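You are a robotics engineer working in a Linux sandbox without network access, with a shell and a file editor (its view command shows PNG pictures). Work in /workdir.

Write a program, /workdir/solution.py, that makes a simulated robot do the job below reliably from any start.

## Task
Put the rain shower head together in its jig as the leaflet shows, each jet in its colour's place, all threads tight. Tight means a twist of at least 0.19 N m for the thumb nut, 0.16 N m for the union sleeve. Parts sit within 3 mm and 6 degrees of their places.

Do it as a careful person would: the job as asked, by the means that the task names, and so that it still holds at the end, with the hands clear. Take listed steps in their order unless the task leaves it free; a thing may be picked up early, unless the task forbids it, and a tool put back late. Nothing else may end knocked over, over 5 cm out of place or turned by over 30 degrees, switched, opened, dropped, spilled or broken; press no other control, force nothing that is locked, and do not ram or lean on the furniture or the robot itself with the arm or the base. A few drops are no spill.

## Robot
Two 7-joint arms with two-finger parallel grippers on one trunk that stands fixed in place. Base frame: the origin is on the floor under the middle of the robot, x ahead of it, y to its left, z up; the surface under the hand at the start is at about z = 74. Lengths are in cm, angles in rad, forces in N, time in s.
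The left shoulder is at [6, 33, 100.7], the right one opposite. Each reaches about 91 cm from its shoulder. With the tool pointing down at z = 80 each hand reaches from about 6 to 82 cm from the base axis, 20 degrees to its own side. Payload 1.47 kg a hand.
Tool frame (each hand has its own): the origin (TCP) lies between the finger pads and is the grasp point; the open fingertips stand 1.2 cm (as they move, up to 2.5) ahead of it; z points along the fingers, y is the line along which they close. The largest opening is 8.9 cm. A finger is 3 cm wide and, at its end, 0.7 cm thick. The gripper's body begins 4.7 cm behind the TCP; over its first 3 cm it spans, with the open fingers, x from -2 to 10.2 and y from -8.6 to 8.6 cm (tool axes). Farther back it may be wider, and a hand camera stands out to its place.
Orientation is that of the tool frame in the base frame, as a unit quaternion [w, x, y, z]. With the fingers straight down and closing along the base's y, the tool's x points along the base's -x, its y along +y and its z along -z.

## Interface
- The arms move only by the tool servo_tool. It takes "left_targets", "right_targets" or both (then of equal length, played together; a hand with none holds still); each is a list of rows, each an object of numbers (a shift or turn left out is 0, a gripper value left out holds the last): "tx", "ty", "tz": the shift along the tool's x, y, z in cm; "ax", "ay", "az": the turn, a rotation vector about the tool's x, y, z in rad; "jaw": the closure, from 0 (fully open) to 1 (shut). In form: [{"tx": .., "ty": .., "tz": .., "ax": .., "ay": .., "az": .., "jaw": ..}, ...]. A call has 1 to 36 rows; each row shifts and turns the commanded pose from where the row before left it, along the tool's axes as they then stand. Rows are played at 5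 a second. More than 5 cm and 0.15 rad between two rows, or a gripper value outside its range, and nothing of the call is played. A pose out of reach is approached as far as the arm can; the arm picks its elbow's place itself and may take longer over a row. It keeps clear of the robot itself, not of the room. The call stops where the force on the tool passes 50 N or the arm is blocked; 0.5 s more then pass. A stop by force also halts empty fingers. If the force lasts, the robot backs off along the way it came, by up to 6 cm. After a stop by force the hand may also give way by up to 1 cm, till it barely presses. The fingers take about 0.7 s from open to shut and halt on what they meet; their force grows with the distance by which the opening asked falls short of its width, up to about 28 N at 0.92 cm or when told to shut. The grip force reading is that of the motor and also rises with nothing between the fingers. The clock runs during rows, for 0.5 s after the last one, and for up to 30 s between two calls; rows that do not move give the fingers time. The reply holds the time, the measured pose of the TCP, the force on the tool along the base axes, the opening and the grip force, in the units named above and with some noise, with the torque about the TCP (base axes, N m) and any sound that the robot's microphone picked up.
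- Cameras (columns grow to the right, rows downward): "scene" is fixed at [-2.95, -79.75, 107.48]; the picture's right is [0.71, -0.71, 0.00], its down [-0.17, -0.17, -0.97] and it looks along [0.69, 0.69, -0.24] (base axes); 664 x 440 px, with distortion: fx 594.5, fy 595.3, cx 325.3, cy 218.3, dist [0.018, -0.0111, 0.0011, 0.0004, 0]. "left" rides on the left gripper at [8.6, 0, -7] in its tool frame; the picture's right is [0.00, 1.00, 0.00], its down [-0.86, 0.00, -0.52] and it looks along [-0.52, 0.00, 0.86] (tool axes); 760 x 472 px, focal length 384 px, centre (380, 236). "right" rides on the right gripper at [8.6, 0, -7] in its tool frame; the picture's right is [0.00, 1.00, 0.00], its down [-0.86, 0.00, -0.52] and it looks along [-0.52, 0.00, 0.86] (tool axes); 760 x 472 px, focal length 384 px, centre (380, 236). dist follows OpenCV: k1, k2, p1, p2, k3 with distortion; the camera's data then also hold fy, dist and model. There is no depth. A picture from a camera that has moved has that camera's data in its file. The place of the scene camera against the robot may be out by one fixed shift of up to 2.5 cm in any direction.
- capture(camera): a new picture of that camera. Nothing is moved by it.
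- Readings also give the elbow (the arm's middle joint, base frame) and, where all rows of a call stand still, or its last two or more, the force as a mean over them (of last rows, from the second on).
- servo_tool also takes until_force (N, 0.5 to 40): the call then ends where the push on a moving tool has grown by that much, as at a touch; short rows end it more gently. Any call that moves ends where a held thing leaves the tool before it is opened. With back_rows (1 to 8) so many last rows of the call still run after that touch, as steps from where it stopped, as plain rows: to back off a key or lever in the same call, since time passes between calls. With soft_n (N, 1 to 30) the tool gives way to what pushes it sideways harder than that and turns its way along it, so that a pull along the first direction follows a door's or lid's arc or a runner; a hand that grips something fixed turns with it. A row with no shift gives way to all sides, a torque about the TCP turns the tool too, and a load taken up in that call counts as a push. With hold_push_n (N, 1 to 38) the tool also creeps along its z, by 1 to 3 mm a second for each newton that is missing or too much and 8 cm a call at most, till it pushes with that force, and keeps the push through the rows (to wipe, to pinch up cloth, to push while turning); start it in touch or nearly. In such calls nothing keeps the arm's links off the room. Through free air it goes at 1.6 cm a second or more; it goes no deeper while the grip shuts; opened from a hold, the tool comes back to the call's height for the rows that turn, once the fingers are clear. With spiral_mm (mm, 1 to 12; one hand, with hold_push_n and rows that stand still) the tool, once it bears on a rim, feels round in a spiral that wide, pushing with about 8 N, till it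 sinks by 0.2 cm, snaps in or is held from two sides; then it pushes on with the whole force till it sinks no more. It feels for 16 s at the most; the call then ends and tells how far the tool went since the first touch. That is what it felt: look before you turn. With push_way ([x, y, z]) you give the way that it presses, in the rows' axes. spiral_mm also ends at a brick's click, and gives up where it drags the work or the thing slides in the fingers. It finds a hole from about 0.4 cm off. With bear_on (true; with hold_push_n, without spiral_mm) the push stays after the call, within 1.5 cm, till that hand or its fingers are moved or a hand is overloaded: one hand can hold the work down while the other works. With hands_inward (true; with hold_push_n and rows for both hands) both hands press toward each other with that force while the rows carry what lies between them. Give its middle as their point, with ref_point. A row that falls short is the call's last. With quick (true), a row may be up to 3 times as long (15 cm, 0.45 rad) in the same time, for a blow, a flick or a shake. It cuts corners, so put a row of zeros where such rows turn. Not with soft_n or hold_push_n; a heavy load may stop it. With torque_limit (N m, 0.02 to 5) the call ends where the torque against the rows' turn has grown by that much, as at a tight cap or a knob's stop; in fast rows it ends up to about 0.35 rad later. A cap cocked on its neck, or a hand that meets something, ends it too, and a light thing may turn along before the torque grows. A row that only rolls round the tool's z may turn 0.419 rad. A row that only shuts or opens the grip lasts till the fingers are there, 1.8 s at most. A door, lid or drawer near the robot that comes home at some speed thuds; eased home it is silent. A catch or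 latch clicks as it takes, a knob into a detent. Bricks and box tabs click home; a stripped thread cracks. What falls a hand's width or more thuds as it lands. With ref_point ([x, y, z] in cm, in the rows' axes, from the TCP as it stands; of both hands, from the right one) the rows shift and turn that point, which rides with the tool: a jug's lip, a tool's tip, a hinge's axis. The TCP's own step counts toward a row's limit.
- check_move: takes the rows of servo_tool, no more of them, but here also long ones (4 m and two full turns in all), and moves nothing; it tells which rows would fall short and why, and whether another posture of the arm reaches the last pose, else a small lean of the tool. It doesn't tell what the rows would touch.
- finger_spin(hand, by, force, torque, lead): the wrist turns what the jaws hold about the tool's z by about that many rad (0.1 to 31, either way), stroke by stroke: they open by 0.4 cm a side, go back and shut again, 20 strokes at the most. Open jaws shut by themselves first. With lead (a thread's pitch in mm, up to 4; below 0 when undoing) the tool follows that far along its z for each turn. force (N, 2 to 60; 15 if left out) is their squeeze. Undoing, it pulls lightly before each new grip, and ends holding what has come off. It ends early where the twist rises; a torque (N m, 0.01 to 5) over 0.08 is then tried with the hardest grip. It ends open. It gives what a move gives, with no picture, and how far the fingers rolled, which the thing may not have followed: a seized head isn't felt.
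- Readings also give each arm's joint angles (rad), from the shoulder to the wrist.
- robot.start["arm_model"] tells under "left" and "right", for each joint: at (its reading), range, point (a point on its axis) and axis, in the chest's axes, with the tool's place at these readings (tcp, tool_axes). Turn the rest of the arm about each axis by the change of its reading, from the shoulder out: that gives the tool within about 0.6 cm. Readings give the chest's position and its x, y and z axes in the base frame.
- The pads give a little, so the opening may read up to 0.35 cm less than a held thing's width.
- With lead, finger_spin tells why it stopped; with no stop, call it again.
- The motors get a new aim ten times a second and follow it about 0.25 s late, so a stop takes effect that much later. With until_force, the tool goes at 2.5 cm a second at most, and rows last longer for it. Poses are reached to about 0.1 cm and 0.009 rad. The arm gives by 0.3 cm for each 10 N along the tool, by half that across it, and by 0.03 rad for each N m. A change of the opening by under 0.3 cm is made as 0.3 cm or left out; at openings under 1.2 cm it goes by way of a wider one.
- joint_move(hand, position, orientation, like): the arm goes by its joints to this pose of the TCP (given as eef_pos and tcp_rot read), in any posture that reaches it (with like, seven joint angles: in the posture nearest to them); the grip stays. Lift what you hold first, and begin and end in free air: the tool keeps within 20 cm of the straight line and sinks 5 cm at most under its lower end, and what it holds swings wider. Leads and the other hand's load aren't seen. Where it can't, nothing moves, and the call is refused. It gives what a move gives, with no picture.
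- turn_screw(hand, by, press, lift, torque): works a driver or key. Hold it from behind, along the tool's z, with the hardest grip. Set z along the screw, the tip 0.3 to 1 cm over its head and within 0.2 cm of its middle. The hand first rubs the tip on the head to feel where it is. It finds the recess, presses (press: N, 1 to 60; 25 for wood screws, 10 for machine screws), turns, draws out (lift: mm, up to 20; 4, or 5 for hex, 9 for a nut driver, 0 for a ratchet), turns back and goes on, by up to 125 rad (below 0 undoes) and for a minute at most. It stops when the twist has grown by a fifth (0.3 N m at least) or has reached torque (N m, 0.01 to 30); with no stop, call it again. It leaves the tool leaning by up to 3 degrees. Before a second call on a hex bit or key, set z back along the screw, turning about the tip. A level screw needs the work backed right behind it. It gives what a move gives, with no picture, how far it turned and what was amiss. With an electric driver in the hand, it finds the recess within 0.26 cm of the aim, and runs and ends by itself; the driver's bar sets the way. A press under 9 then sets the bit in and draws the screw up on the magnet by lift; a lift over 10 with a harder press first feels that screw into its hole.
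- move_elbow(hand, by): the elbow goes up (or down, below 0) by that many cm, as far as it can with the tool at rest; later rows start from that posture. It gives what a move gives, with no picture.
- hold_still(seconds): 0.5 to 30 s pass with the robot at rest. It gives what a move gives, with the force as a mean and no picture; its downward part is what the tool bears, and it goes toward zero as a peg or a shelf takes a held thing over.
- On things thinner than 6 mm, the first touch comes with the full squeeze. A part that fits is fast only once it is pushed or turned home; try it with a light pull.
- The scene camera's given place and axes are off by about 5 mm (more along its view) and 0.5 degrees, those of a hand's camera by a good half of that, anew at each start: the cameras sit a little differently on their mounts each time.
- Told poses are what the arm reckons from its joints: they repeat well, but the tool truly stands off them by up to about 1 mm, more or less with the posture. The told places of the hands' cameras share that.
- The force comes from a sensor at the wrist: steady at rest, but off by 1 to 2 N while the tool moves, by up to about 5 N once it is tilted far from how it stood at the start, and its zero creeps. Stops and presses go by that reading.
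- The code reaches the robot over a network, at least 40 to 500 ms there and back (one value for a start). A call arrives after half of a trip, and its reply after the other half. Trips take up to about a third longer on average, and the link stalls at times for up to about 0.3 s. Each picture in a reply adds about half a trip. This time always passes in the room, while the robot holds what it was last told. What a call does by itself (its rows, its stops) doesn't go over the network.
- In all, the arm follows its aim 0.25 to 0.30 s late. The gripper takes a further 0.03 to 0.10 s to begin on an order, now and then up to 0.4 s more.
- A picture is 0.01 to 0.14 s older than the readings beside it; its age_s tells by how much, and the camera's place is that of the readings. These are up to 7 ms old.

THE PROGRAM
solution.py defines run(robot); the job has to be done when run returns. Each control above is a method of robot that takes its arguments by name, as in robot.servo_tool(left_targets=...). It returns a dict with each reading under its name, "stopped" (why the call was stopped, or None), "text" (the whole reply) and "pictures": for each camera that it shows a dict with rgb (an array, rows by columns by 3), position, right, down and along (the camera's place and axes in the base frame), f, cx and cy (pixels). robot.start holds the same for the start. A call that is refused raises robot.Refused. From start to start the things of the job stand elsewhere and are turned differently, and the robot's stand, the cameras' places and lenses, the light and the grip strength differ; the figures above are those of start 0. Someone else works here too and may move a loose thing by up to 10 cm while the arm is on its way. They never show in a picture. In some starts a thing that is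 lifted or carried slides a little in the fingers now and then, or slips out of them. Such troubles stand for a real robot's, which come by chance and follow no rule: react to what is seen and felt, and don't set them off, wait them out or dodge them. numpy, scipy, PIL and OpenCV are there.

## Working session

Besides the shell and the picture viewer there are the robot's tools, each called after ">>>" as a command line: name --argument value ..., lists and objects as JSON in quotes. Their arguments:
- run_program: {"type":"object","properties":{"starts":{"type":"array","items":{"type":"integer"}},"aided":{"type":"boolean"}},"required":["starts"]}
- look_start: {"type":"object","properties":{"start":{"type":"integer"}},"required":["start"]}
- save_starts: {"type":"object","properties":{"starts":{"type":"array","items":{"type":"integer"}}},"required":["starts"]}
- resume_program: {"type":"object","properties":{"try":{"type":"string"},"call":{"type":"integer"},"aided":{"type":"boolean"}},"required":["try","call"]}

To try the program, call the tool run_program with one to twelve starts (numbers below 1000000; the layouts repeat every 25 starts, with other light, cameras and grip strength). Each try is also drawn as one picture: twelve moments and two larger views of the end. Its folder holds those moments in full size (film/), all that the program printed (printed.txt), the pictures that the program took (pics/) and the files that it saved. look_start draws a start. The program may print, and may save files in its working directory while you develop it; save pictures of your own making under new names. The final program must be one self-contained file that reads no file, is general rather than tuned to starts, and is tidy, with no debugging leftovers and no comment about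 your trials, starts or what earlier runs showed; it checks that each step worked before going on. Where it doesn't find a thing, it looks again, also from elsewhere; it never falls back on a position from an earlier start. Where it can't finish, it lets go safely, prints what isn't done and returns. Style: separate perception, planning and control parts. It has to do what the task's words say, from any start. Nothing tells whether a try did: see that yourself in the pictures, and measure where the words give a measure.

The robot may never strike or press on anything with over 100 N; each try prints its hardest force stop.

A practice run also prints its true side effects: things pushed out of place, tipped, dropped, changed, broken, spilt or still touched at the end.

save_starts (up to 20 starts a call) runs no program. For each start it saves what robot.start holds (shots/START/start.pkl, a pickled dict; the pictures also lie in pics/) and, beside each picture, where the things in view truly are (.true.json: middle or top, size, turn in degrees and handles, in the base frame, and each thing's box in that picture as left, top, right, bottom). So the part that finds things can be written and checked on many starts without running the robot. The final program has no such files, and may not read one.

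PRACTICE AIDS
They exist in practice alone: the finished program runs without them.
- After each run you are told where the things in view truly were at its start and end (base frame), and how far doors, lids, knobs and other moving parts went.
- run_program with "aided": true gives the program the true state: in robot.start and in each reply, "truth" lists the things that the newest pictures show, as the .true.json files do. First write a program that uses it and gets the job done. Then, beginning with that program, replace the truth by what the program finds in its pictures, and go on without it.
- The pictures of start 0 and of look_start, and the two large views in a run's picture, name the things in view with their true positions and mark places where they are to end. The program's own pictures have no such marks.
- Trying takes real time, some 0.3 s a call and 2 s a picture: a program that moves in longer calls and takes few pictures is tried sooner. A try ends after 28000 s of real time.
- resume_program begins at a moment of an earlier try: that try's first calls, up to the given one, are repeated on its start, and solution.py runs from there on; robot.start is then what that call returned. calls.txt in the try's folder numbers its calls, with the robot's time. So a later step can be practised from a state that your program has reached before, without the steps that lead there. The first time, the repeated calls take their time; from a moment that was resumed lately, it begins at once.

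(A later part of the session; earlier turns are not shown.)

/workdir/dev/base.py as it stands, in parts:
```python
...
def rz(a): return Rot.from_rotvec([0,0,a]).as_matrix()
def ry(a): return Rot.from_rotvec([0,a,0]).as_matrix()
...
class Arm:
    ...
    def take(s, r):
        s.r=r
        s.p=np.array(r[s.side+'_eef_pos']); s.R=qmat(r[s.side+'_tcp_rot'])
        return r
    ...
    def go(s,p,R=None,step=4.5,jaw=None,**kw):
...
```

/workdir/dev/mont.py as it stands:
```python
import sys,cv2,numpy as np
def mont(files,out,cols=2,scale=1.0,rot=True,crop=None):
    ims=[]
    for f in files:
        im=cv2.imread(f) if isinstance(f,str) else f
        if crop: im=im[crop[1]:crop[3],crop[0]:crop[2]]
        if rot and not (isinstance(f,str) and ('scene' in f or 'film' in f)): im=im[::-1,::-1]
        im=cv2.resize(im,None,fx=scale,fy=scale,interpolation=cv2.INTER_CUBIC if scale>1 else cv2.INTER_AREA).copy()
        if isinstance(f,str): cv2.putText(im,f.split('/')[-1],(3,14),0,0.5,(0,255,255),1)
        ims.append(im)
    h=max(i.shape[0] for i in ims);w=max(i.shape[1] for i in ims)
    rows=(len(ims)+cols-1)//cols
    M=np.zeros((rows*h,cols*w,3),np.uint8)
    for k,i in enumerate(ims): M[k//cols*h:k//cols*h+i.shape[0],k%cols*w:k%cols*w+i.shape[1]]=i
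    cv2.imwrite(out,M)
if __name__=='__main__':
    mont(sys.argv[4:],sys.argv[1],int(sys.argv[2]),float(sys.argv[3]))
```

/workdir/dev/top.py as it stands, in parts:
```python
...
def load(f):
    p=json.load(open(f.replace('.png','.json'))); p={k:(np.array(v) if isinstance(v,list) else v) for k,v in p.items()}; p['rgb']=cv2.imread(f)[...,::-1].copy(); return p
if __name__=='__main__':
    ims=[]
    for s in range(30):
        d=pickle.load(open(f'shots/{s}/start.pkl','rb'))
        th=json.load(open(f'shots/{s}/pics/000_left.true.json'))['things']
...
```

View /workdir/pics/a.png

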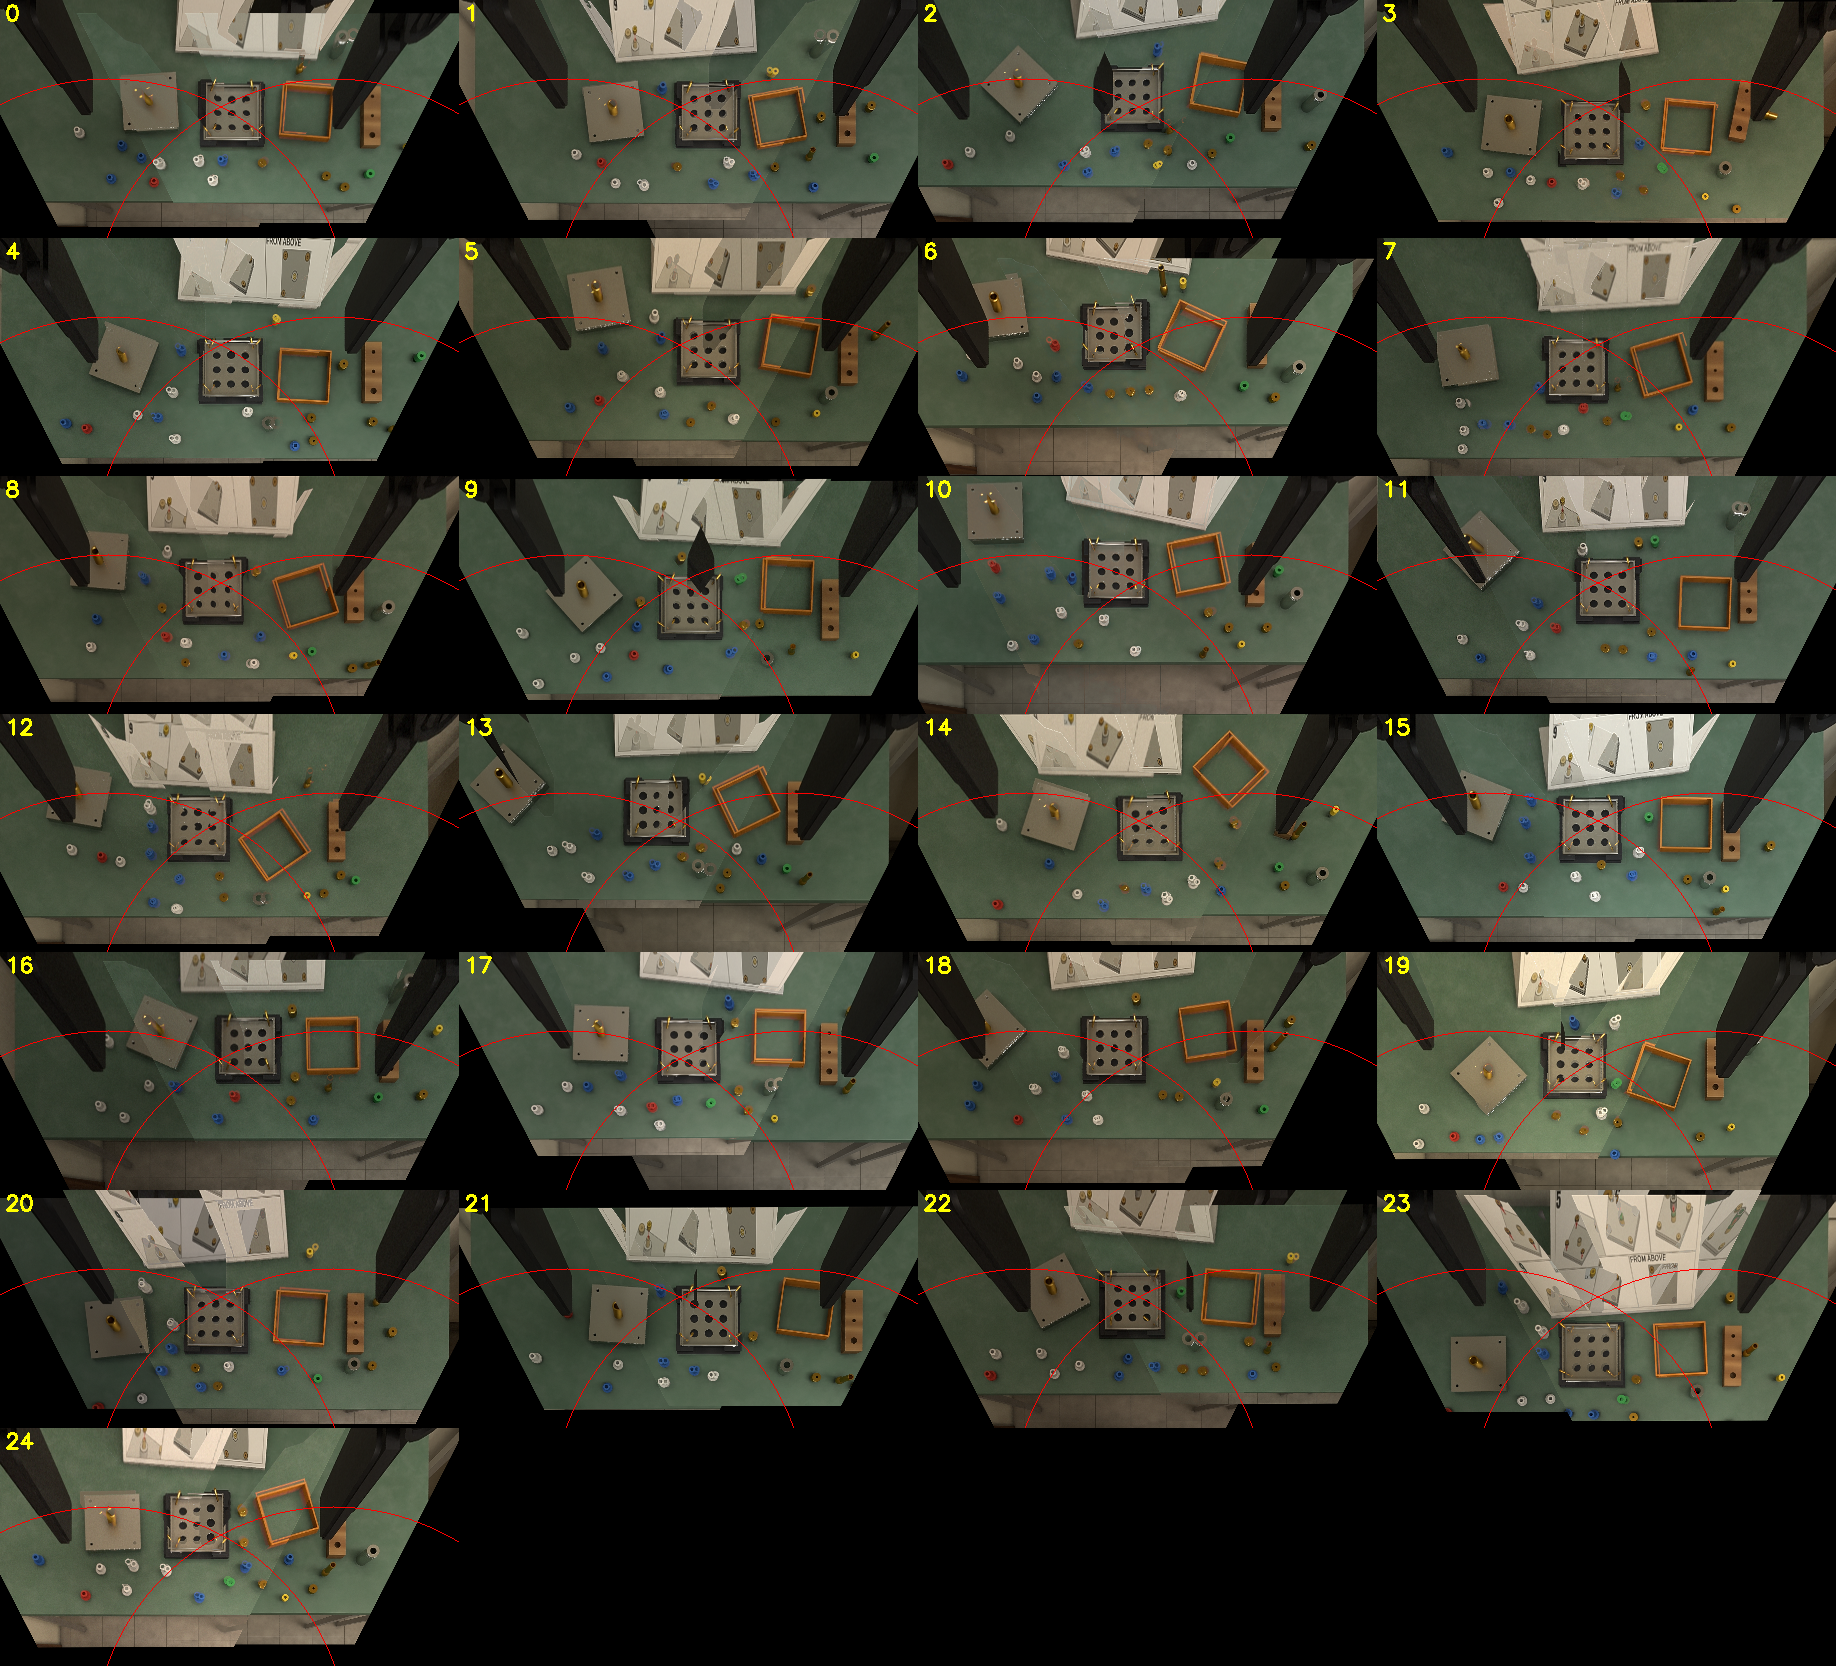

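```bash
cd /workdir; cat >> dev/base.py <<'EOF'
CAM=np.array([8.6,0,-7]); ALONG=np.array([-0.517,0,0.856])
OUT=np.array([[1.0,0,0],[0,-1,0],[0,0,-1]])
def pose(yaw,lean): return rz(np.radians(yaw))@ry(-np.radians(lean))@OUT
def aim(a,target,dist,R):
    p=np.array(target)-R@(CAM+ALONG*dist)
    a.go(p,R); a.take(a.robot.hold_still(seconds=0.5))
    return a.robot.capture(camera=a.side)
def st(a,tag=''):
    r=a.r;s=a.side
    print(tag,r['t'],r[s+'_eef_pos'],'F',r[s+'_ft_force'],'T',r[s+'_torque'],'w',r[s+'_gripper_width'],r[s+'_gripper_force'],r['stopped'],{k:v for k,v in r.items() if k not in('t','text','stopped','pictures','truth') and not k.startswith(('left_','right_','chest'))})
def sv(a,rows,**kw):
    return a.take(a.robot.servo_tool(**{a.side+'_targets':rows},**kw))
def flip(a,p):
    a.go(p,pose(90,0)); a.go(p,pose(0,0))
EOF
cat dev/base.py > solution.py; cat >> solution.py <<'EOF'
def run(robot):
    t0=time.time()
    L,R=Arm(robot,'left'),Arm(robot,'right')
    flip(L,[45,35,98]); flip(R,[45,-30,98])
    a=R
    for k in range(3):
        sv(a,[{'tx':4}]*3); st(a,'after'); a.take(robot.hold_still(seconds=0.5)); st(a,'still'); sv(a,[{'tx':-4}]*3); st(a,'back')
    for k in range(3):
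        sv(a,[{'tx':0.03}]); st(a,'small')
    for lean,jaw in [(0,0),(0,0.3),(0,0.5),(0,0.7),(0,0.8),(0,1),(15,0.75),(30,0.75),(45,0.75),(-15,0.75)]:
        a.go([48,-20,78],pose(0,lean),jaw=jaw); sv(a,[{}]*2); st(a,'pre')
        d=a.R.T@[0,0,-0.1]
        sv(a,[dict(tx=d[0],ty=d[1],tz=d[2])]*34,until_force=4); st(a,f'touch {lean} {jaw}')
        a.take(robot.hold_still(seconds=0.5)); st(a,'still')
        if lean==0 and jaw==0: print(a.r['text'])
        a.go(a.p+[0,0,2])
    a.go([50,-20,90],pose(0,0))
    for a,sg in((R,1),(L,-1)):
        for yaw,lean,d in [(25,30,26),(0,30,22),(-30,25,24),(-70,10,26),(70,25,24),(100,0,26),(25,40,20)]:
            aim(a,[66.5,-2,75],d,pose(sg*yaw,lean))
        a.go([45,-35*sg,95],pose(0,0))
    robot.capture(camera='scene')
    print('real',time.time()-t0)
EOF
```

```text
(no output)
```

>>> run_program --starts '[0]' --aided true

```text
start 0: the program ran to its end; ended at 196 s after 112 calls; force stops 0; side effects: none; picture: runs/004_start0/film.png
truly, at the start (base frame, cm): rain jet middle [47.2, 32.6, 75.0], turned -116.0 degrees; mist jet middle [47.0, 2.6, 75.0], turned 56.0 degrees; rain jet middle [52.9, -0.2, 75.0], turned -140.0 degrees; mist jet middle [52.8, 6.8, 75.0], turned 92.0 degrees; massage jet middle [46.2, 20.0, 75.0], turned 33.0 degrees; mist jet middle [52.0, 18.3, 75.0], turned -176.0 degrees; rain jet middle [56.9, 29.4, 75.0], turned -160.0 degrees; mist jet middle [60.8, 42.0, 75.0], turned -113.0 degrees; rain jet middle [53.3, 23.7, 75.0], turned 150.0 degrees; seal frame middle [67.2, -24.9, 74.8], turned -94.0 degrees; back cover middle [69.6, 21.3, 75.9], turned 93.0 degrees; flow limiter middle [49.1, -43.5, 74.8], turned -130.0 degrees; ball joint middle [79.3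, -22.9, 76.3], turned -105.0 degrees; inlet filter middle [57.2, -54.3, 75.0], turned -144.0 degrees; thumb nut middle [45.3, -36.3, 74.8], turned -9.0 degrees; thumb nut middle [48.5, -30.9, 74.8], turned -112.0 degrees
truly, at the end (base frame, cm): rain jet middle [47.2, 32.6, 75.0], turned -116.0 degrees; mist jet middle [47.0, 2.6, 75.0], turned 56.0 degrees; rain jet middle [52.9, -0.2, 75.0], turned -140.0 degrees; mist jet middle [52.8, 6.8, 75.0], turned 92.0 degrees; massage jet middle [46.2, 20.0, 75.0], turned 33.0 degrees; mist jet middle [52.0, 18.3, 75.0], turned -176.0 degrees; rain jet middle [56.9, 29.4, 75.0], turned -160.0 degrees; mist jet middle [60.8, 42.0, 75.0], turned -113.0 degrees; rain jet middle [53.3, 23.7, 75.0], turned 150.0 degrees; seal frame middle [67.2, -24.9, 74.8], turned -94.0 degrees; back cover middle [69.6, 21.3, 75.9], turned 93.0 degrees; flow limiter middle [49.1, -43.5, 74.8], turned -130.0 degrees; ball joint middle [79.3, -22.9, 76.3], turned -105.0 degrees; inlet filter middle [57.2, -54.3, 75.0], turned -144.0 degrees; thumb nut middle [45.3, -36.3, 74.8], turned -9.0 degrees; thumb nut middle [48.5, -30.9, 74.8], turned -112.0 degrees
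.08 -20.    78.8 ] err [-0.05 -0.09  0.  ] [-0.    -0.    -0.002] t 129.5 [] [0.674, 0.393, -0.424, 2.096, 0.272, 0.96, 0.068]
go right [ 50 -20  90] err [0.06 0.12 0.07] [-0.002 -0.002  0.004] t 131.0 [] [0.754, 0.051, -0.469, 2.19, 0.031, 0.906, 0.26]
go right [63.39 -3.45 90.63] err [ 0.04 -0.12 -0.1 ] [ 0.004  0.006 -0.005] t 132.9 [] [0.726, 0.384, -0.255, 1.955, 0.18, 0.302, -0.075]
go right [62.99 -2.   86.63] err [0.11 0.01 0.12] [-0.001 -0.002 -0.002] t 136.6 [] [1.138, 0.574, -0.649, 1.895, 0.087, 0.335, 0.571]
go right [64.53 -0.86 88.88] err [-0.01 -0.03  0.01] [ 0.001 -0.002  0.002] t 140.1 [] [1.185, 0.771, -0.784, 1.504, 0.157, 0.841, 1.045]
go right [67.22 -3.99 90.87] err [ 0.03  0.04 -0.02] [-0.002 -0.003  0.   ] t 144.2 [] [0.848, 0.962, -0.728, 0.946, 0.407, 1.395, 1.522]
go right [65.72 -4.14 88.88] err [ 0.06  0.08 -0.01] [-0.003  0.003 -0.007] t 150.5 [] [0.426, 0.548, -0.065, 1.621, 0.538, 0.75, -1.197]
go right [65.66  2.77 90.26] err [ 0.09 -0.08 -0.07] [0.003 0.003 0.004] t 154.3 [] [0.59, 0.948, -0.115, 0.812, 0.091, 1.382, -1.243]
go right [61.81 -4.19 83.87] err [0.03 0.01 0.03] [-0.001  0.002  0.001] t 159.4 [] [0.522, 0.489, 0.089, 2.103, 0.764, -0.195, -0.656]
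go right [ 45 -35  95] err [-0.08  0.08  0.11] [ 0.    -0.002 -0.002] t 164.8 [] [0.895, -0.396, -0.866, 2.339, -0.339, 1.091, 0.232]
go left [63.39 -0.55 90.63] err [-18.99  31.08   8.55] [-0.628  0.241  2.348] t 165.8 [] [2.503, -2.012, -0.473, 2.098, -1.482, 2.714, -3.061]
go left [62.99 -2.   86.63] err [-18.58  32.53  12.56] [-0.516  0.341  1.927] t 168.8 [] [2.501, -2.012, -0.473, 2.098, -1.482, 2.714, -3.061]
go left [64.53 -3.14 88.88] err [-20.12  33.67  10.31] [-0.318  0.358  1.431] t 171.8 [] [2.501, -2.012, -0.473, 2.098, -1.482, 2.714, -3.061]
go left [ 6.722e+01 -1.000e-02  9.087e+01] err [-22.81  30.54   8.32] [-0.067  0.168  0.756] t 174.8 [] [2.501, -2.012, -0.473, 2.098, -1.482, 2.714, -3.061]
go left [65.72  0.14 88.88] err [0.02 0.07 0.04] [-0.008  0.001  0.001] t 182.2 [] [2.73, -1.686, -1.251, 1.484, -1.646, 1.449, -0.182]
go left [65.66 -6.77 90.26] err [ 0.15  3.04 -0.52] [-0.048 -0.177  0.217] t 186.0 [] [3.063, -1.353, -1.555, 1.025, -1.318, 1.531, -0.569]
go left [61.81  0.19 83.87] err [-0.03  0.05 -0.01] [ 0.006 -0.002  0.001] t 190.5 [] [2.527, -1.372, -1.689, 1.967, -2.065, 0.998, 1.136]
go left [45 35 95] err [-0.08 -0.02  0.  ] [ 0.002 -0.002 -0.004] t 195.2 [] [1.599, -1.26, -1.136, 2.25, -1.056, 1.689, 0.805]
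real 147.26269054412842
```

```bash
cd /workdir; D=$(ls -d runs/* | tail -1); echo $D; cut -c1-260 $D/printed.txt | head -90; python3 dev/mont.py pics/a.png 4 0.6 $(ls $D/pics/*.png | tail -15)
```

```text
runs/004_start0
go left [45 35 98] err [-0.68 -4.3   1.26] [-0.003  0.     0.418] t 3.5 [] [2.438, -1.981, -0.527, 2.1, -1.447, 2.658, -3.061]
go left [45 35 98] err [-0.68 -4.3   1.26] [-0.002  0.002  1.988] t 5.4 [] [2.438, -1.981, -0.527, 2.1, -1.447, 2.658, -3.061]
go right [ 45 -30  98] err [-0.05 -0.05 -0.05] [-0.004 -0.001 -0.001] t 8.7 [] [0.955, -0.393, -0.784, 2.272, -0.295, 1.173, -1.241]
go right [ 45 -30  98] err [ 0.02  0.1  -0.01] [ 0.     0.    -0.002] t 11.9 [] [0.672, -0.316, -0.539, 2.279, -0.176, 1.141, 0.232]
after 13.7 [57.11, -29.96, 98.03] F [0.0, -0.2, -0.1] T [0.03, -0.02, 0.01] w 8.89 0.0 None {"right joints allow a turn about the tool's z of": [3.665, -2.967]}
still 15.1 [57.06, -29.95, 98.04] F [0.0, -0.2, 0.0] T [0.04, 0.0, 0.01] w 8.89 0.0 None {}
back 16.7 [45.01, -30.03, 97.94] F [0.0, -0.1, 0.0] T [0.03, 0.0, 0.0] w 8.89 0.0 None {"right joints allow a turn about the tool's z of": [2.967, -4.014]}
after 18.9 [56.96, -29.99, 98.13] F [-0.1, -0.1, 0.1] T [0.03, 0.0, 0.0] w 8.89 0.0 None {"right joints allow a turn about the tool's z of": [3.665, -2.967]}
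still 20.3 [56.96, -29.98, 98.12] F [0.0, -0.1, 0.0] T [0.02, 0.0, 0.0] w 8.89 0.0 None {}
back 22.6 [45.02, -29.9, 98.05] F [-0.1, -0.3, -0.2] T [0.04, -0.02, 0.0] w 8.89 0.0 None {"right joints allow a turn about the tool's z of": [2.967, -4.014]}
after 24.0 [57.11, -29.99, 98.04] F [0.5, -0.1, 0.0] T [0.01, 0.06, 0.01] w 8.89 0.1 None {"right joints allow a turn about the tool's z of": [3.665, -2.967]}
still 25.3 [57.07, -29.96, 98.02] F [0.1, -0.3, -0.2] T [0.06, 0.01, 0.01] w 8.89 0.1 None {}
back 27.6 [45.05, -29.93, 98.04] F [0.1, -0.2, -0.1] T [0.04, 0.01, 0.0] w 8.89 0.1 None {"right joints allow a turn about the tool's z of": [2.967, -4.014]}
small 29.4 [45.05, -29.93, 98.04] F [0.1, 0.0, 0.1] T [0.02, 0.01, 0.0] w 8.89 0.0 None {"right joints allow a turn about the tool's z of": [2.967, -4.014]}
small 30.5 [45.06, -29.94, 98.04] F [0.2, -0.1, 0.0] T [0.03, 0.02, 0.0] w 8.89 0.2 None {"right joints allow a turn about the tool's z of": [2.967, -4.014]}
small 31.6 [45.06, -29.93, 98.04] F [0.2, 0.0, 0.1] T [0.03, 0.02, 0.0] w 8.89 0.1 None {"right joints allow a turn about the tool's z of": [2.967, -4.014]}
go right [ 48 -20  78] err [ 0.09 -0.04 -0.08] [ 0.002  0.004 -0.002] t 33.7 [] [0.838, 0.281, -0.524, 2.349, 0.262, 0.565, 0.11]
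pre 35.0 [48.04, -19.98, 77.93] F [0.0, -0.2, -0.1] T [0.03, 0.0, 0.0] w 8.89 0.0 None {"right joints allow a turn about the tool's z of": [3.491, -3.316]}
touch 0 0 41.8 [48.04, -19.97, 75.23] F [-0.1, -0.3, 0.1] T [0.05, -0.02, 0.0] w 8.89 0.4 stopped in row 30 (right hand): the force on the tool changed by as much as was asked; the commanded pose now lies on the row's line, as far along as the tool got {"right
still 43.2 [48.04, -19.97, 75.23] F [-0.2, -0.2, 0.0] T [0.04, -0.03, 0.0] w 8.89 0.3 None {}
t: 43.2
left_eef_pos: [44.32, 30.65, 99.25]
left_tcp_rot: [-0.001, 0.545, 0.838, -0.001]
left_ft_force: [0.3, 0.5, -0.3]
left_mean force: [0.3, 0.42, -0.31]
left_torque: [-0.07, 0.04, 0.01]
left_gripper_width: 8.89
left_gripper_force: 0.1
left_joint angles: [2.435, -1.981, -0.531, 2.101, -1.445, 2.655, -3.061]
left_elbow: [29.5, 49.6, 93.2]
right_eef_pos: [48.04, -19.97, 75.23]
right_tcp_rot: [0.0, 1.0, -0.001, 0.0]
right_ft_force: [-0.2, -0.2, 0.0]
right_mean force: [-0.09, -0.22, 0.08]
right_torque: [0.04, -0.03, 0.0]
right_gripper_width: 8.89
right_gripper_force: 0.3
right_joint angles: [0.798, 0.356, -0.469, 2.347, 0.337, 0.497, 0.056]
right_elbow: [17.9, -24.19, 126.51]
chest position: [0.01, 0.0, 100.71]
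chest axes: [[1.0, 0.0, 0.0], [0.0, 1.0, 0.0], [0.0, 0.0, 1.0]]
go right [ 48.04 -19.97  77.23] err [-0.06 -0.07 -0.03] [0.    0.    0.002] t 44.2 [] [0.822, 0.297, -0.504, 2.354, 0.279, 0.543, 0.096]
go right [ 48 -20  78] err [0.09 0.02 0.06] [0. 0. 0.] t 45.8 [] [0.831, 0.276, -0.517, 2.349, 0.255, 0.565, 0.113]
pre 47.1 [48.09, -19.98, 78.05] F [0.1, 0.0, -0.3] T [0.02, 0.03, 0.0] w 6.19 0.1 None {"right joints allow a turn about the tool's z of": [3.491, -3.316]}
touch 0 0.3 52.1 [48.02, -19.95, 76.06] F [0.0, 0.0, 0.0] T [0.0, -0.01, 0.0] w 6.19 0.1 stopped in row 21 (right hand): the force on the tool changed by as much as was asked; the commanded pose now lies on the row's line, as far along as the tool got {"right 
still 53.5 [48.03, -19.95, 76.07] F [0.1, -0.1, -0.1] T [0.02, 0.02, 0.0] w 6.19 0.0 None {}
go right [ 48.03 -19.95  78.07] err [ 0.01 -0.03 -0.02] [0. 0. 0.] t 54.5 [] [0.826, 0.274, -0.511, 2.353, 0.251, 0.562, 0.117]
go right [ 48 -20  78] err [0.06 0.02 0.04] [0. 0. 0.] t 55.8 [] [0.826, 0.274, -0.511, 2.351, 0.251, 0.564, 0.117]
pre 57.1 [48.06, -19.98, 78.04] F [-0.1, -0.3, -0.2] T [0.05, -0.01, 0.0] w 4.39 0.0 None {"right joints allow a turn about the tool's z of": [3.491, -3.316]}
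touch 0 0.5 61.9 [47.98, -19.95, 76.36] F [0.0, -0.1, 0.1] T [0.03, 0.0, 0.01] w 4.39 0.1 stopped in row 19 (right hand): the force on the tool changed by as much as was asked; the commanded pose now lies on the row's line, as far along as the tool got {"right
still 63.2 [47.98, -19.95, 76.36] F [0.0, -0.2, 0.2] T [0.05, 0.01, 0.01] w 4.39 0.0 None {}
go right [ 47.98 -19.95  78.36] err [-0.03 -0.03 -0.06] [-0.002  0.     0.   ] t 64.3 [] [0.824, 0.264, -0.51, 2.356, 0.239, 0.567, 0.126]
go right [ 48 -20  78] err [ 0.14 -0.01  0.07] [0. 0. 0.] t 65.9 [] [0.819, 0.274, -0.504, 2.349, 0.248, 0.565, 0.119]
pre 67.2 [48.14, -20.01, 78.08] F [0.1, -0.2, -0.3] T [0.04, 0.01, 0.0] w 2.68 0.0 None {"right joints allow a turn about the tool's z of": [3.491, -3.316]}
touch 0 0.7 71.7 [48.06, -19.97, 76.51] F [0.1, -0.2, 0.4] T [0.03, 0.02, 0.01] w 2.68 0.1 stopped in row 18 (right hand): the force on the tool changed by as much as was asked; the commanded pose now lies on the row's line, as far along as the tool got {"righ
still 73.0 [48.06, -19.97, 76.51] F [0.0, 0.0, 0.3] T [0.01, 0.0, 0.0] w 2.68 0.0 None {}
go right [ 48.06 -19.97  78.51] err [-0.04 -0.08 -0.05] [-0.002  0.     0.   ] t 74.1 [] [0.819, 0.26, -0.506, 2.353, 0.234, 0.572, 0.129]
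go right [ 48 -20  78] err [0.03 0.01 0.03] [0. 0. 0.] t 75.2 [] [0.813, 0.271, -0.499, 2.353, 0.244, 0.562, 0.122]
pre 76.4 [48.01, -19.98, 78.04] F [0.1, -0.1, 0.0] T [0.02, 0.01, 0.0] w 1.79 0.0 None {"right joints allow a turn about the tool's z of": [3.491, -3.491]}
touch 0 0.8 81.0 [48.07, -19.93, 76.52] F [-0.1, 0.0, 0.2] T [0.02, 0.0, 0.0] w 1.79 0.1 stopped in row 18 (right hand): the force on the tool changed by as much as was asked; the commanded pose now lies on the row's line, as far along as the tool got {"right 
still 82.3 [48.07, -19.93, 76.52] F [0.1, 0.1, 0.1] T [0.0, 0.0, 0.0] w 1.79 0.1 None {}
go right [ 48.07 -19.93  78.52] err [-0.09 -0.04  0.02] [ 0.004  0.002 -0.002] t 83.6 [] [0.817, 0.257, -0.504, 2.353, 0.222, 0.578, 0.143]
go right [ 48 -20  78] err [ 0.08 -0.04  0.03] [ 0.004  0.002 -0.004] t 85.2 [] [0.808, 0.274, -0.496, 2.349, 0.237, 0.565, 0.129]
pre 86.5 [48.07, -20.04, 78.03] F [0.3, 0.0, -0.2] T [0.0, 0.04, 0.01] w 0.0 22.4 None {"right joints allow a turn about the tool's z of": [3.491, -3.316]}
touch 0 1 90.8 [48.08, -19.98, 76.46] F [0.0, 0.1, 0.1] T [0.0, 0.01, 0.02] w 0.0 22.8 stopped in row 18 (right hand): the force on the tool changed by as much as was asked; the commanded pose now lies on the row's line, as far along as the tool got {"right jo
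still 92.2 [48.09, -19.97, 76.46] F [0.2, 0.2, -0.1] T [-0.02, 0.04, 0.01] w 0.0 22.7 None {}
go right [ 48.09 -19.97  78.46] err [-0.06 -0.04 -0.05] [ 0.    -0.     0.002] t 93.4 [] [0.808, 0.26, -0.496, 2.351, 0.223, 0.574, 0.141]
go right [ 48 -20  78] err [0.07 0.03 0.07] [-0.003 -0.003 -0.004] t 94.7 [] [0.915, 0.206, -0.559, 2.574, 0.108, 0.143, 0.278]
pre 96.0 [48.05, -19.99, 78.01] F [-0.1, -0.2, -0.2] T [0.03, -0.03, 0.02] w 2.21 0.0 None {"right joints allow a turn about the tool's z of": [3.665, -3.84]}
touch 15 0.75 99.5 [48.01, -19.98, 76.83] F [-0.4, 0.0, 0.3] T [-0.01, -0.06, 0.0] w 2.21 0.0 stopped in row 13 (right hand): the force on the tool changed by as much as was asked; the commanded pose now lies on the row's line, as far along as the tool got {"r
still 100.8 [48.01, -19.98, 76.83] F [-0.1, -0.2, 0.2] T [0.01, -0.04, 0.01] w 2.21 0.0 None {}
go right [ 48.01 -19.98  78.83] err [-0.05  0.02 -0.02] [0. 0. 0.] t 102.0 [] [0.953, 0.178, -0.604, 2.578, 0.063, 0.168, 0.309]
go right [ 48 -20  78] err [ 0.01 -0.01  0.04] [-0.001  0.006  0.002] t 103.2 [] [1.203, 0.314, -0.808, 2.726, 0.009, -0.274, 0.464]
pre 104.5 [48.02, -19.99, 78.04] F [-0.5, -0.1, -0.1] T [0.01, -0.09, 0.03] w 2.21 0.0 None {"right joints allow a turn about the tool's z of": [4.538, -5.411]}
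touch 30 0.75 107.9 [48.07, -20.0, 76.94] F [-0.4, -0.2, -0.1] T [0.0, -0.07, 0.02] w 2.21 0.1 stopped in row 13 (right hand): the force on the tool changed by as much as was asked; the commanded pose now lies on the row's line, as far along as the tool got {"
still 109.5 [48.07, -20.0, 76.94] F [-0.3, -0.1, 0.0] T [0.0, -0.07, 0.02] w 2.21 0.1 None {}
go right [ 48.07 -20.    78.94] err [ 0.   -0.05 -0.01] [0. 0. 0.] t 110.6 [] [1.272, 0.283, -0.871, 2.731, 0.045, -0.243, 0.424]
go right [ 48 -20  78] err [ 0.01  0.12 -0.02] [ 0.001 -0.003 -0.002] t 112.0 [] [1.271, 0.578, -0.752, 2.8, 0.168, -0.738, 0.572]
pre 113.2 [47.98, -19.99, 78.0] F [-0.8, -0.2, 0.2] T [0.0, -0.07, 0.04] w 2.21 0.2 None {"right joints allow a turn about the tool's z of": [4.189, -5.411]}
touch 45 0.75 117.1 [47.99, -19.95, 76.84] F [-0.9, 0.0, 0.7] T [-0.02, -0.1, 0.03] w 2.21 0.1 stopped in row 15 (right hand): the force on the tool changed by as much as was asked; the commanded pose now lies on the row's line, as far along as the tool got {"
still 118.4 [47.99, -19.95, 76.84] F [-0.7, -0.1, 0.4] T [-0.01, -0.08, 0.04] w 2.21 0.0 None {}
go right [ 47.99 -19.95  78.84] err [-0.02  0.    0.  ] [0. 0. 0.] t 119.5 [] [1.292, 0.534, -0.775, 2.812, 0.183, -0.716, 0.536]
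go right [ 48 -20  78] err [-0.01 -0.01  0.02] [0.001 0.001 0.006] t 122.0 [] [0.674, 0.41, -0.421, 2.096, 0.286, 0.946, 0.059]
pre 123.3 [48.01, -20.04, 78.0] F [0.4, 0.3, -0.4] T [-0.02, 0.07, 0.02] w 2.21 0.0 None {"right joints allow a turn about the tool's z of": [3.491, -3.316]}
touch -15 0.75 127.1 [48.08, -20.01, 76.8] F [0.1, 0.1, 0.3] T [-0.02, 0.09, 0.02] w 2.21 0.1 stopped in row 15 (right hand): the force on the tool changed by as much as was asked; the commanded pose now lies on the row's line, as far along as the tool got {"r
still 128.5 [48.08, -20.0, 76.8] F [0.0, 0.3, 0.1] T [-0.04, 0.06, 0.02] w 2.21 0.1 None {}
go right [ 48.08 -20.    78.8 ] err [-0.05 -0.09  0.  ] [-0.    -0.    -0.002] t 129.5 [] [0.674, 0.393, -0.424, 2.096, 0.272, 0.96, 0.068]
go right [ 50 -20  90] err [0.06 0.12 0.07] [-0.002 -0.002  0.004] t 131.0 [] [0.754, 0.051, -0.469, 2.19, 0.031, 0.906, 0.26]
go right [63.39 -3.45 90.63] err [ 0.04 -0.12 -0.1 ] [ 0.004  0.006 -0.005] t 132.9 [] [0.726, 0.384, -0.255, 1.955, 0.18, 0.302, -0.075]
go right [62.99 -2.   86.63] err [0.11 0.01 0.12] [-0.001 -0.002 -0.002] t 136.6 [] [1.138, 0.574, -0.649, 1.895, 0.087, 0.335, 0.571]
```

View /workdir/pics/a.png

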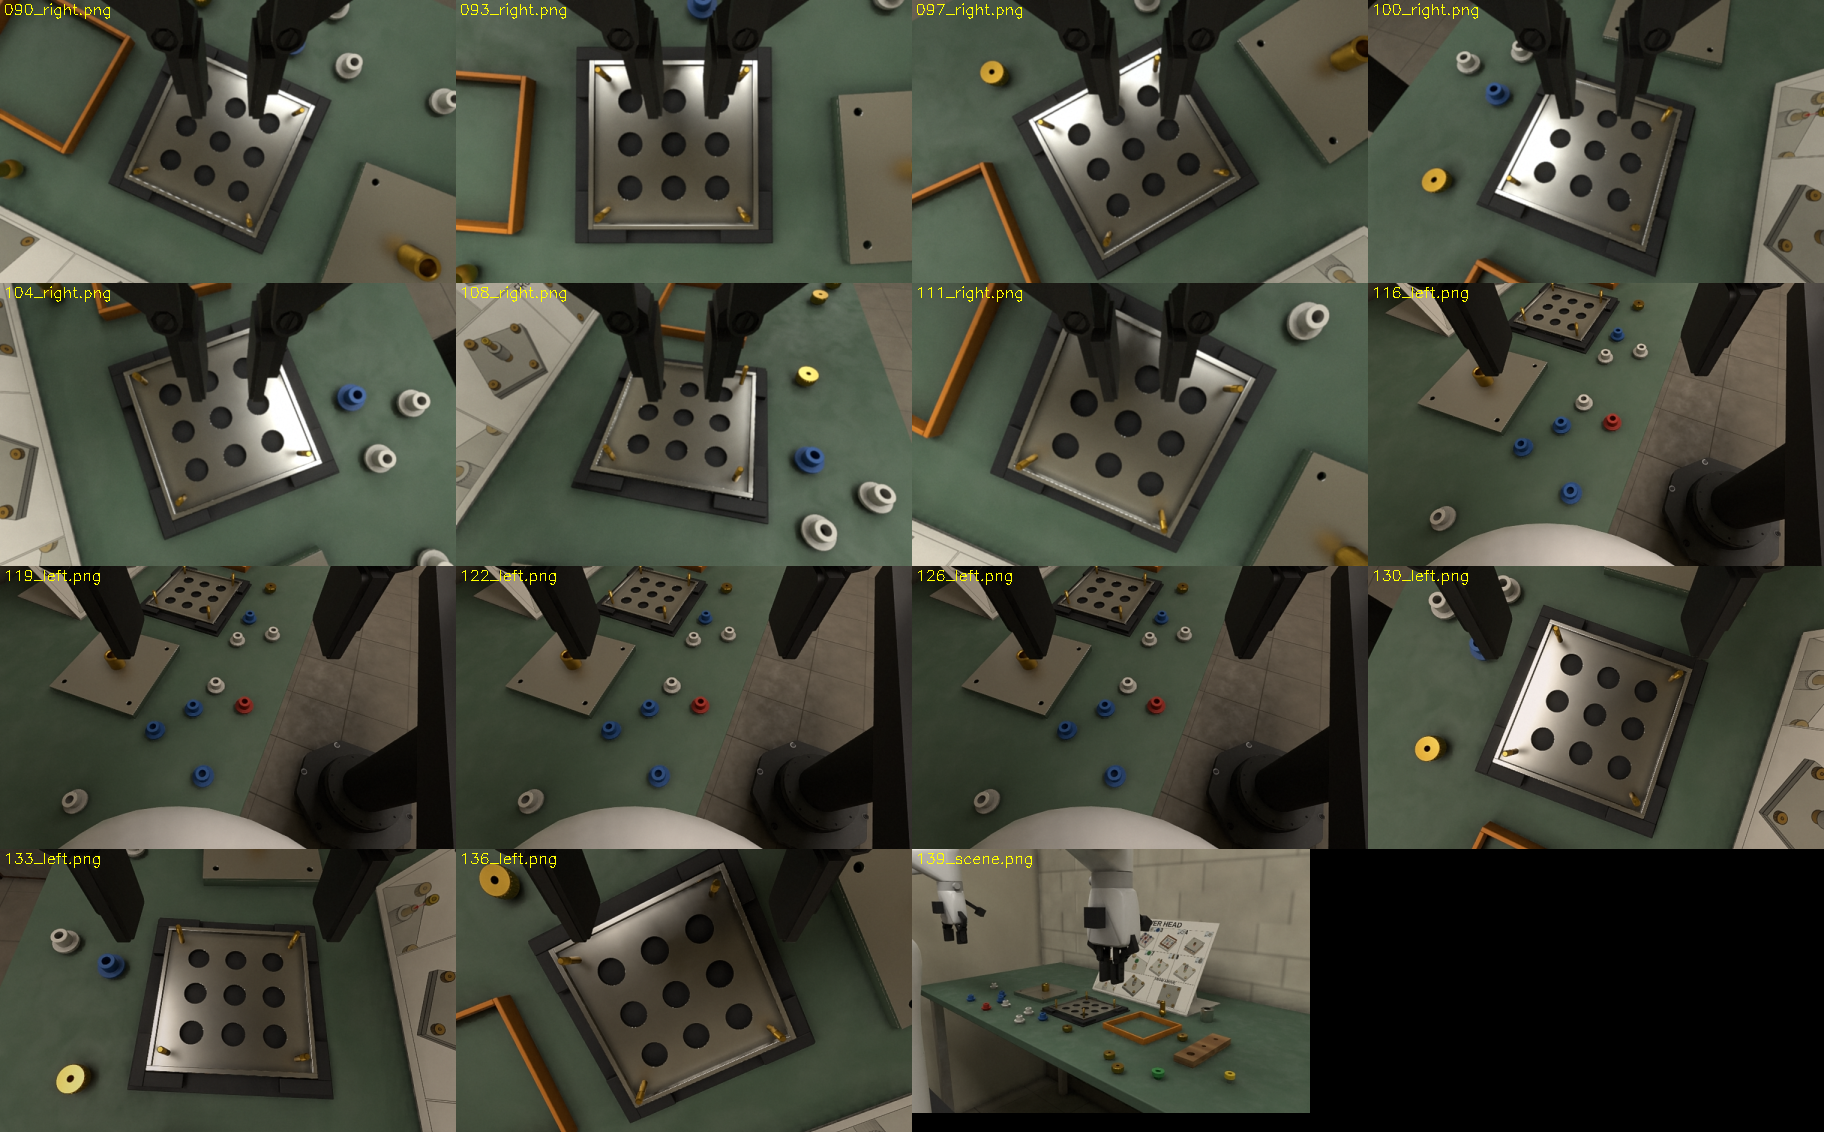

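```bash
cd /workdir; cat > dev/geo.py <<'EOF'
import sys,glob,json,pickle,numpy as np,cv2
sys.path.insert(0,'/workdir/dev')
from top import load
from mont import mont
from scipy.spatial.transform import Rotation as Rot
from scipy.optimize import least_squares
from scipy.ndimage import map_coordinates
np.set_printoptions(precision=3,suppress=True,linewidth=160)
def cam(p,c):
    A=np.stack([p['right'],p['down'],p['along']],1)
    return p['position']+A@c[:3], A@Rot.from_rotvec(c[3:6]).as_matrix()
def proj(p,c,P):
    o,A=cam(p,c); q=(P-o)@A; xy=q[...,:2]/q[...,2:]
    if len(c)>6: xy=xy*(1+c[6]+c[7]*(xy**2).sum(-1,keepdims=True))
    return p['f']*xy+[p['cx']-0.5,p['cy']-0.5]
def rect(p,c,ctr,z,half,s):
    g=np.arange(-half,half+1e-6,1/s); X,Y=np.meshgrid(ctr[0]-g,ctr[1]-g,indexing='ij')
    uv=proj(p,c,np.stack([X,Y,0*X+z],-1)).astype(np.float32)
    return cv2.remap(p['rgb'],uv[...,0],uv[...,1],cv2.INTER_CUBIC)
def holes(j,dr=0):
    x,y,z,yaw,pitch,r=j
    a=np.linspace(0,2*np.pi,24,endpoint=False)
    P=np.array([[i*pitch+(r+dr)*np.cos(t),k*pitch+(r+dr)*np.sin(t),0] for i in(-1,0,1) for k in(-1,0,1) for t in a])
    return P@Rot.from_rotvec([0,0,yaw]).as_matrix().T+[x,y,z]
def edges(p,c,j,w):
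    u=proj(p,c,holes(j)); n=proj(p,c,holes(j,0.01))-u; n/=np.linalg.norm(n,axis=1,keepdims=True)
    t=np.arange(-w,w+0.01,0.25); S=u[:,None]+n[:,None]*t[None,:,None]
    g=cv2.GaussianBlur(p['rgb'].astype(np.float32).mean(2),(0,0),0.7)
    v=map_coordinates(g,[S[...,1],S[...,0]],order=1)
    d=v[:,4:]-v[:,:-4]; k=d.argmax(1); ok=(d.max(1)>5)&(k>0)&(k<d.shape[1]-1)&(u[:,1]>10)&(u[:,1]<460)
    return u+n*t[2:-2][k][:,None],n,ok
if __name__=='__main__':
    for s in range(4):
        d=pickle.load(open(f'shots/{s}/start.pkl','rb'))
        for h in('left','right'):
            q=d[h+'_tcp_rot'];R=Rot.from_quat([*q[1:],q[0]]).as_matrix();p=d['pictures'][h]
            print(R.T@(p['position']-d[h+'_eef_pos']),R.T@p['along'],R.T@p['right'])
    fs=sorted(glob.glob('runs/004_start0/pics/*_right.png'))[1:]+['runs/003_start0/pics/013_right.png','runs/003_start0/pics/011_right.png']
    fl=sorted(glob.glob('runs/004_start0/pics/*_left.png'))[-3:]
    for fs,name in((fs,'r'),(fl,'l')):
      ps=[load(f) for f in fs]
      for nc in (8,6):
        c=np.zeros(nc); E=[]
        for p in ps:
            im=rect(p,c,[66.5,-2],75.2,12,10).astype(np.float32).mean(2)
            T=np.ones((121,121),np.float32)
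            for i in(-1,0,1):
                for k in(-1,0,1): cv2.circle(T,(60+40*i,60+40*k),11,0,-1)
            m=cv2.matchTemplate(np.log(im+20),T,cv2.TM_CCOEFF_NORMED); i,k=np.unravel_index(m.argmax(),m.shape)
            j=np.array([66.5+6-i/10,-2+6-k/10,75.2,0,4,1.1])
            for w in(7,4,3):
                e,n,ok=edges(p,c,j,w)
                j[[0,1,2,3,5]]=least_squares(lambda x:((proj(p,c,holes([*x[:4],4,x[4]]))-e)*n).sum(1)[ok],j[[0,1,2,3,5]],loss='cauchy',f_scale=0.5).x
            E.append((e,n,ok))
            if nc==8: print(round(m.max(),2),j,ok.sum())
        f=lambda x:np.concatenate([((proj(p,x[6:],holes(x[:6]))-e)*n).sum(1)[ok] for p,(e,n,ok) in zip(ps,E)])
        r=least_squares(f,np.r_[j,c],loss='cauchy',f_scale=0.5)
        print(name,r.x[:6],r.x[6:9],np.degrees(r.x[9:12]),r.x[12:],'med',np.median(abs(r.fun)))
      np.save(f'dev/cal0_{name}.npy',r.x)
      for p,(e,n,ok) in zip(ps,E):
            q=least_squares(lambda x:((proj(p,r.x[6:],holes([*x,*r.x[4:6]]))-e)*n).sum(1)[ok],r.x[:4],loss='cauchy',f_scale=0.5); print('   ',q.x-r.x[:4],np.median(abs(q.fun)).round(2))
EOF
python3 dev/geo.py
```

```text
[ 8.61  -0.073 -7.07 ] [-0.517 -0.     0.856] [-0.002  1.    -0.001]
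[ 8.71   0.037 -6.96 ] [-0.518 -0.     0.856] [-0.002  1.    -0.001]
[ 8.66  0.11 -7.07] [-0.517 -0.002  0.856] [0.    1.    0.002]
[ 8.51  0.   -6.96] [-0.517 -0.002  0.856] [0.    1.    0.002]
[ 8.56  -0.093 -7.07 ] [-0.517 -0.     0.856] [0.001 1.    0.001]
[ 8.704  0.    -6.963] [-0.518 -0.     0.856] [-0.  1.  0.]
[ 8.756  0.    -7.008] [-0.516 -0.     0.857] [0.001 1.    0.001]
[ 8.566  0.093 -6.947] [-0.515 -0.     0.857] [-0.  1. -0.]
0.62 [66.785 -2.839 76.03  -0.002  4.     1.123] 197
0.65 [66.791 -2.89  75.827 -0.001  4.     1.127] 195
0.65 [66.873 -2.949 75.902 -0.002  4.     1.122] 209
0.63 [66.857 -3.309 75.936 -0.002  4.     1.119] 206
0.54 [66.792 -2.725 75.928 -0.001  4.     1.125] 189
0.65 [66.592 -2.261 75.851 -0.002  4.     1.121] 191
0.61 [66.677 -2.89  75.739 -0.001  4.     1.132] 187
0.59 [70.477 -2.849 75.669 -0.003  4.     1.13 ] 152
0.84 [66.26  -2.842 76.304 -0.002  4.     1.119] 216
r [66.73  -2.918 74.939  0.003  4.193  1.178] [-0.031  0.13  -0.124] [ 0.14   0.071 -0.279] [0.    0.001] med 0.21999447083194346
r [66.73  -2.918 74.939  0.003  4.193  1.178] [-0.031  0.128 -0.116] [ 0.136  0.071 -0.278] [] med 0.2208419643809248
    [-0.005  0.007  0.013 -0.   ] 0.17
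    [-0.013 -0.01  -0.01   0.   ] 0.17
    [ 0.014  0.012 -0.022 -0.   ] 0.22
    [-0.01  -0.007 -0.008 -0.001] 0.17
    [ 0.017 -0.011  0.005  0.001] 0.22
    [-0.008 -0.002 -0.     0.   ] 0.18
    [0.004 0.008 0.007 0.   ] 0.16
    [ 4.192  0.016  0.049 -0.001] 0.16
    [-0.001  0.001  0.003 -0.   ] 0.18
0.63 [66.753 -2.793 76.096  0.     4.     1.141] 216
0.68 [66.786 -3.113 76.136 -0.     4.     1.141] 216
0.72 [66.389 -2.807 75.8    0.     4.     1.144] 216
l [66.867 -3.044 74.886  0.006  4.205  1.201] [-0.077 -0.346  0.092] [ 0.049  0.152 -0.361] [-0.004  0.   ] med 0.19913124832085366
l [66.869 -3.037 74.873  0.006  4.19   1.197] [-0.081 -0.348  0.089] [ 0.041  0.15  -0.314] [] med 0.2000723370762932
    [ 0.    -0.     0.006  0.   ] 0.23
    [ 0.     0.002 -0.005  0.   ] 0.19
    [-0. -0. -0. -0.] 0.19
```

```bash
cd /workdir; cat > dev/side.py <<'EOF'
from geo import *
def side(f,c,xy,z0=73.7,h=3.0,w=2,s=100):
    p=load(f);o,A=cam(p,c); d=np.array(xy)-o[:2]; el=np.degrees(np.arctan2(o[2]-z0-h/2,np.linalg.norm(d)));d/=np.linalg.norm(d); t=np.array([d[1],-d[0]])
    U,Z=np.meshgrid(np.arange(-w,w,1/s),z0+h-np.arange(0,h,1/s))
    uv=proj(p,c,np.stack([xy[0]+U*t[0],xy[1]+U*t[1],Z],-1)).astype(np.float32)
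    im=cv2.remap(p['rgb'],uv[...,0],uv[...,1],cv2.INTER_CUBIC)[...,::-1]
    im=(255*(im/255.)**0.65).astype(np.uint8).copy()
    for z in np.arange(np.ceil(z0*2)/2,z0+h,0.5):
        cv2.putText(im,f'{z:.1f}',(0,int((z0+h-z)*s)+4),0,0.4,(0,255,255))
        for u in np.arange(-w+.5,w,0.5): cv2.drawMarker(im,(int((u+w)*s),int(round((z0+h-z)*s))),(255,0,255),0,5)
    cv2.putText(im,f'el{el:.0f}',(60,12),0,0.4,(0,255,255))
    return im
if __name__=='__main__':
    cr=np.load('dev/cal0_r.npy')[6:];cl=np.load('dev/cal0_l.npy')[6:];P='runs/003_start0/pics/'
    ims=[side(P+'026_right.png',cr,[57.2,-54.3]),side(P+'028_right.png',cr,[45.3,-36.3]),side(P+'028_right.png',cr,[49.1,-43.5]),side(P+'035_left.png',cl,[46.2,20]),
    side(P+'035_left.png',cl,[69.6,21.3],h=5.3),side(P+'028_right.png',cr,[79.3,-22.9],h=5.3),side(P+'016_right.png',cr,[79.3,-22.9],h=5.3),side(P+'035_left.png',cl,[66.87-6.5,-3.04+6.5],h=5.3)]
    a=np.vstack([np.hstack(ims[:4]),np.hstack(ims[4:])])
    p=load('runs/004_start0/pics/093_right.png')
    b=[]
    for z in (74.94,75.5,76.5,77.9):
        im=rect(p,cr,[66.73+7.5,-2.92-7.5],z,2.5,80)[:400,:400,::-1]; im=(255*(im/255.)**0.65).astype(np.uint8).copy()
        for i in range(0,400,40):
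            for k in range(0,400,40): cv2.drawMarker(im,(i,k),(255,0,255) if (i,k)!=(200,200) else (0,0,255),0,5)
        b.append(im)
    cv2.imwrite('pics/a.png',np.vstack([a,np.hstack(b)]))
EOF
python3 dev/side.py
```

```text
(no output)
```

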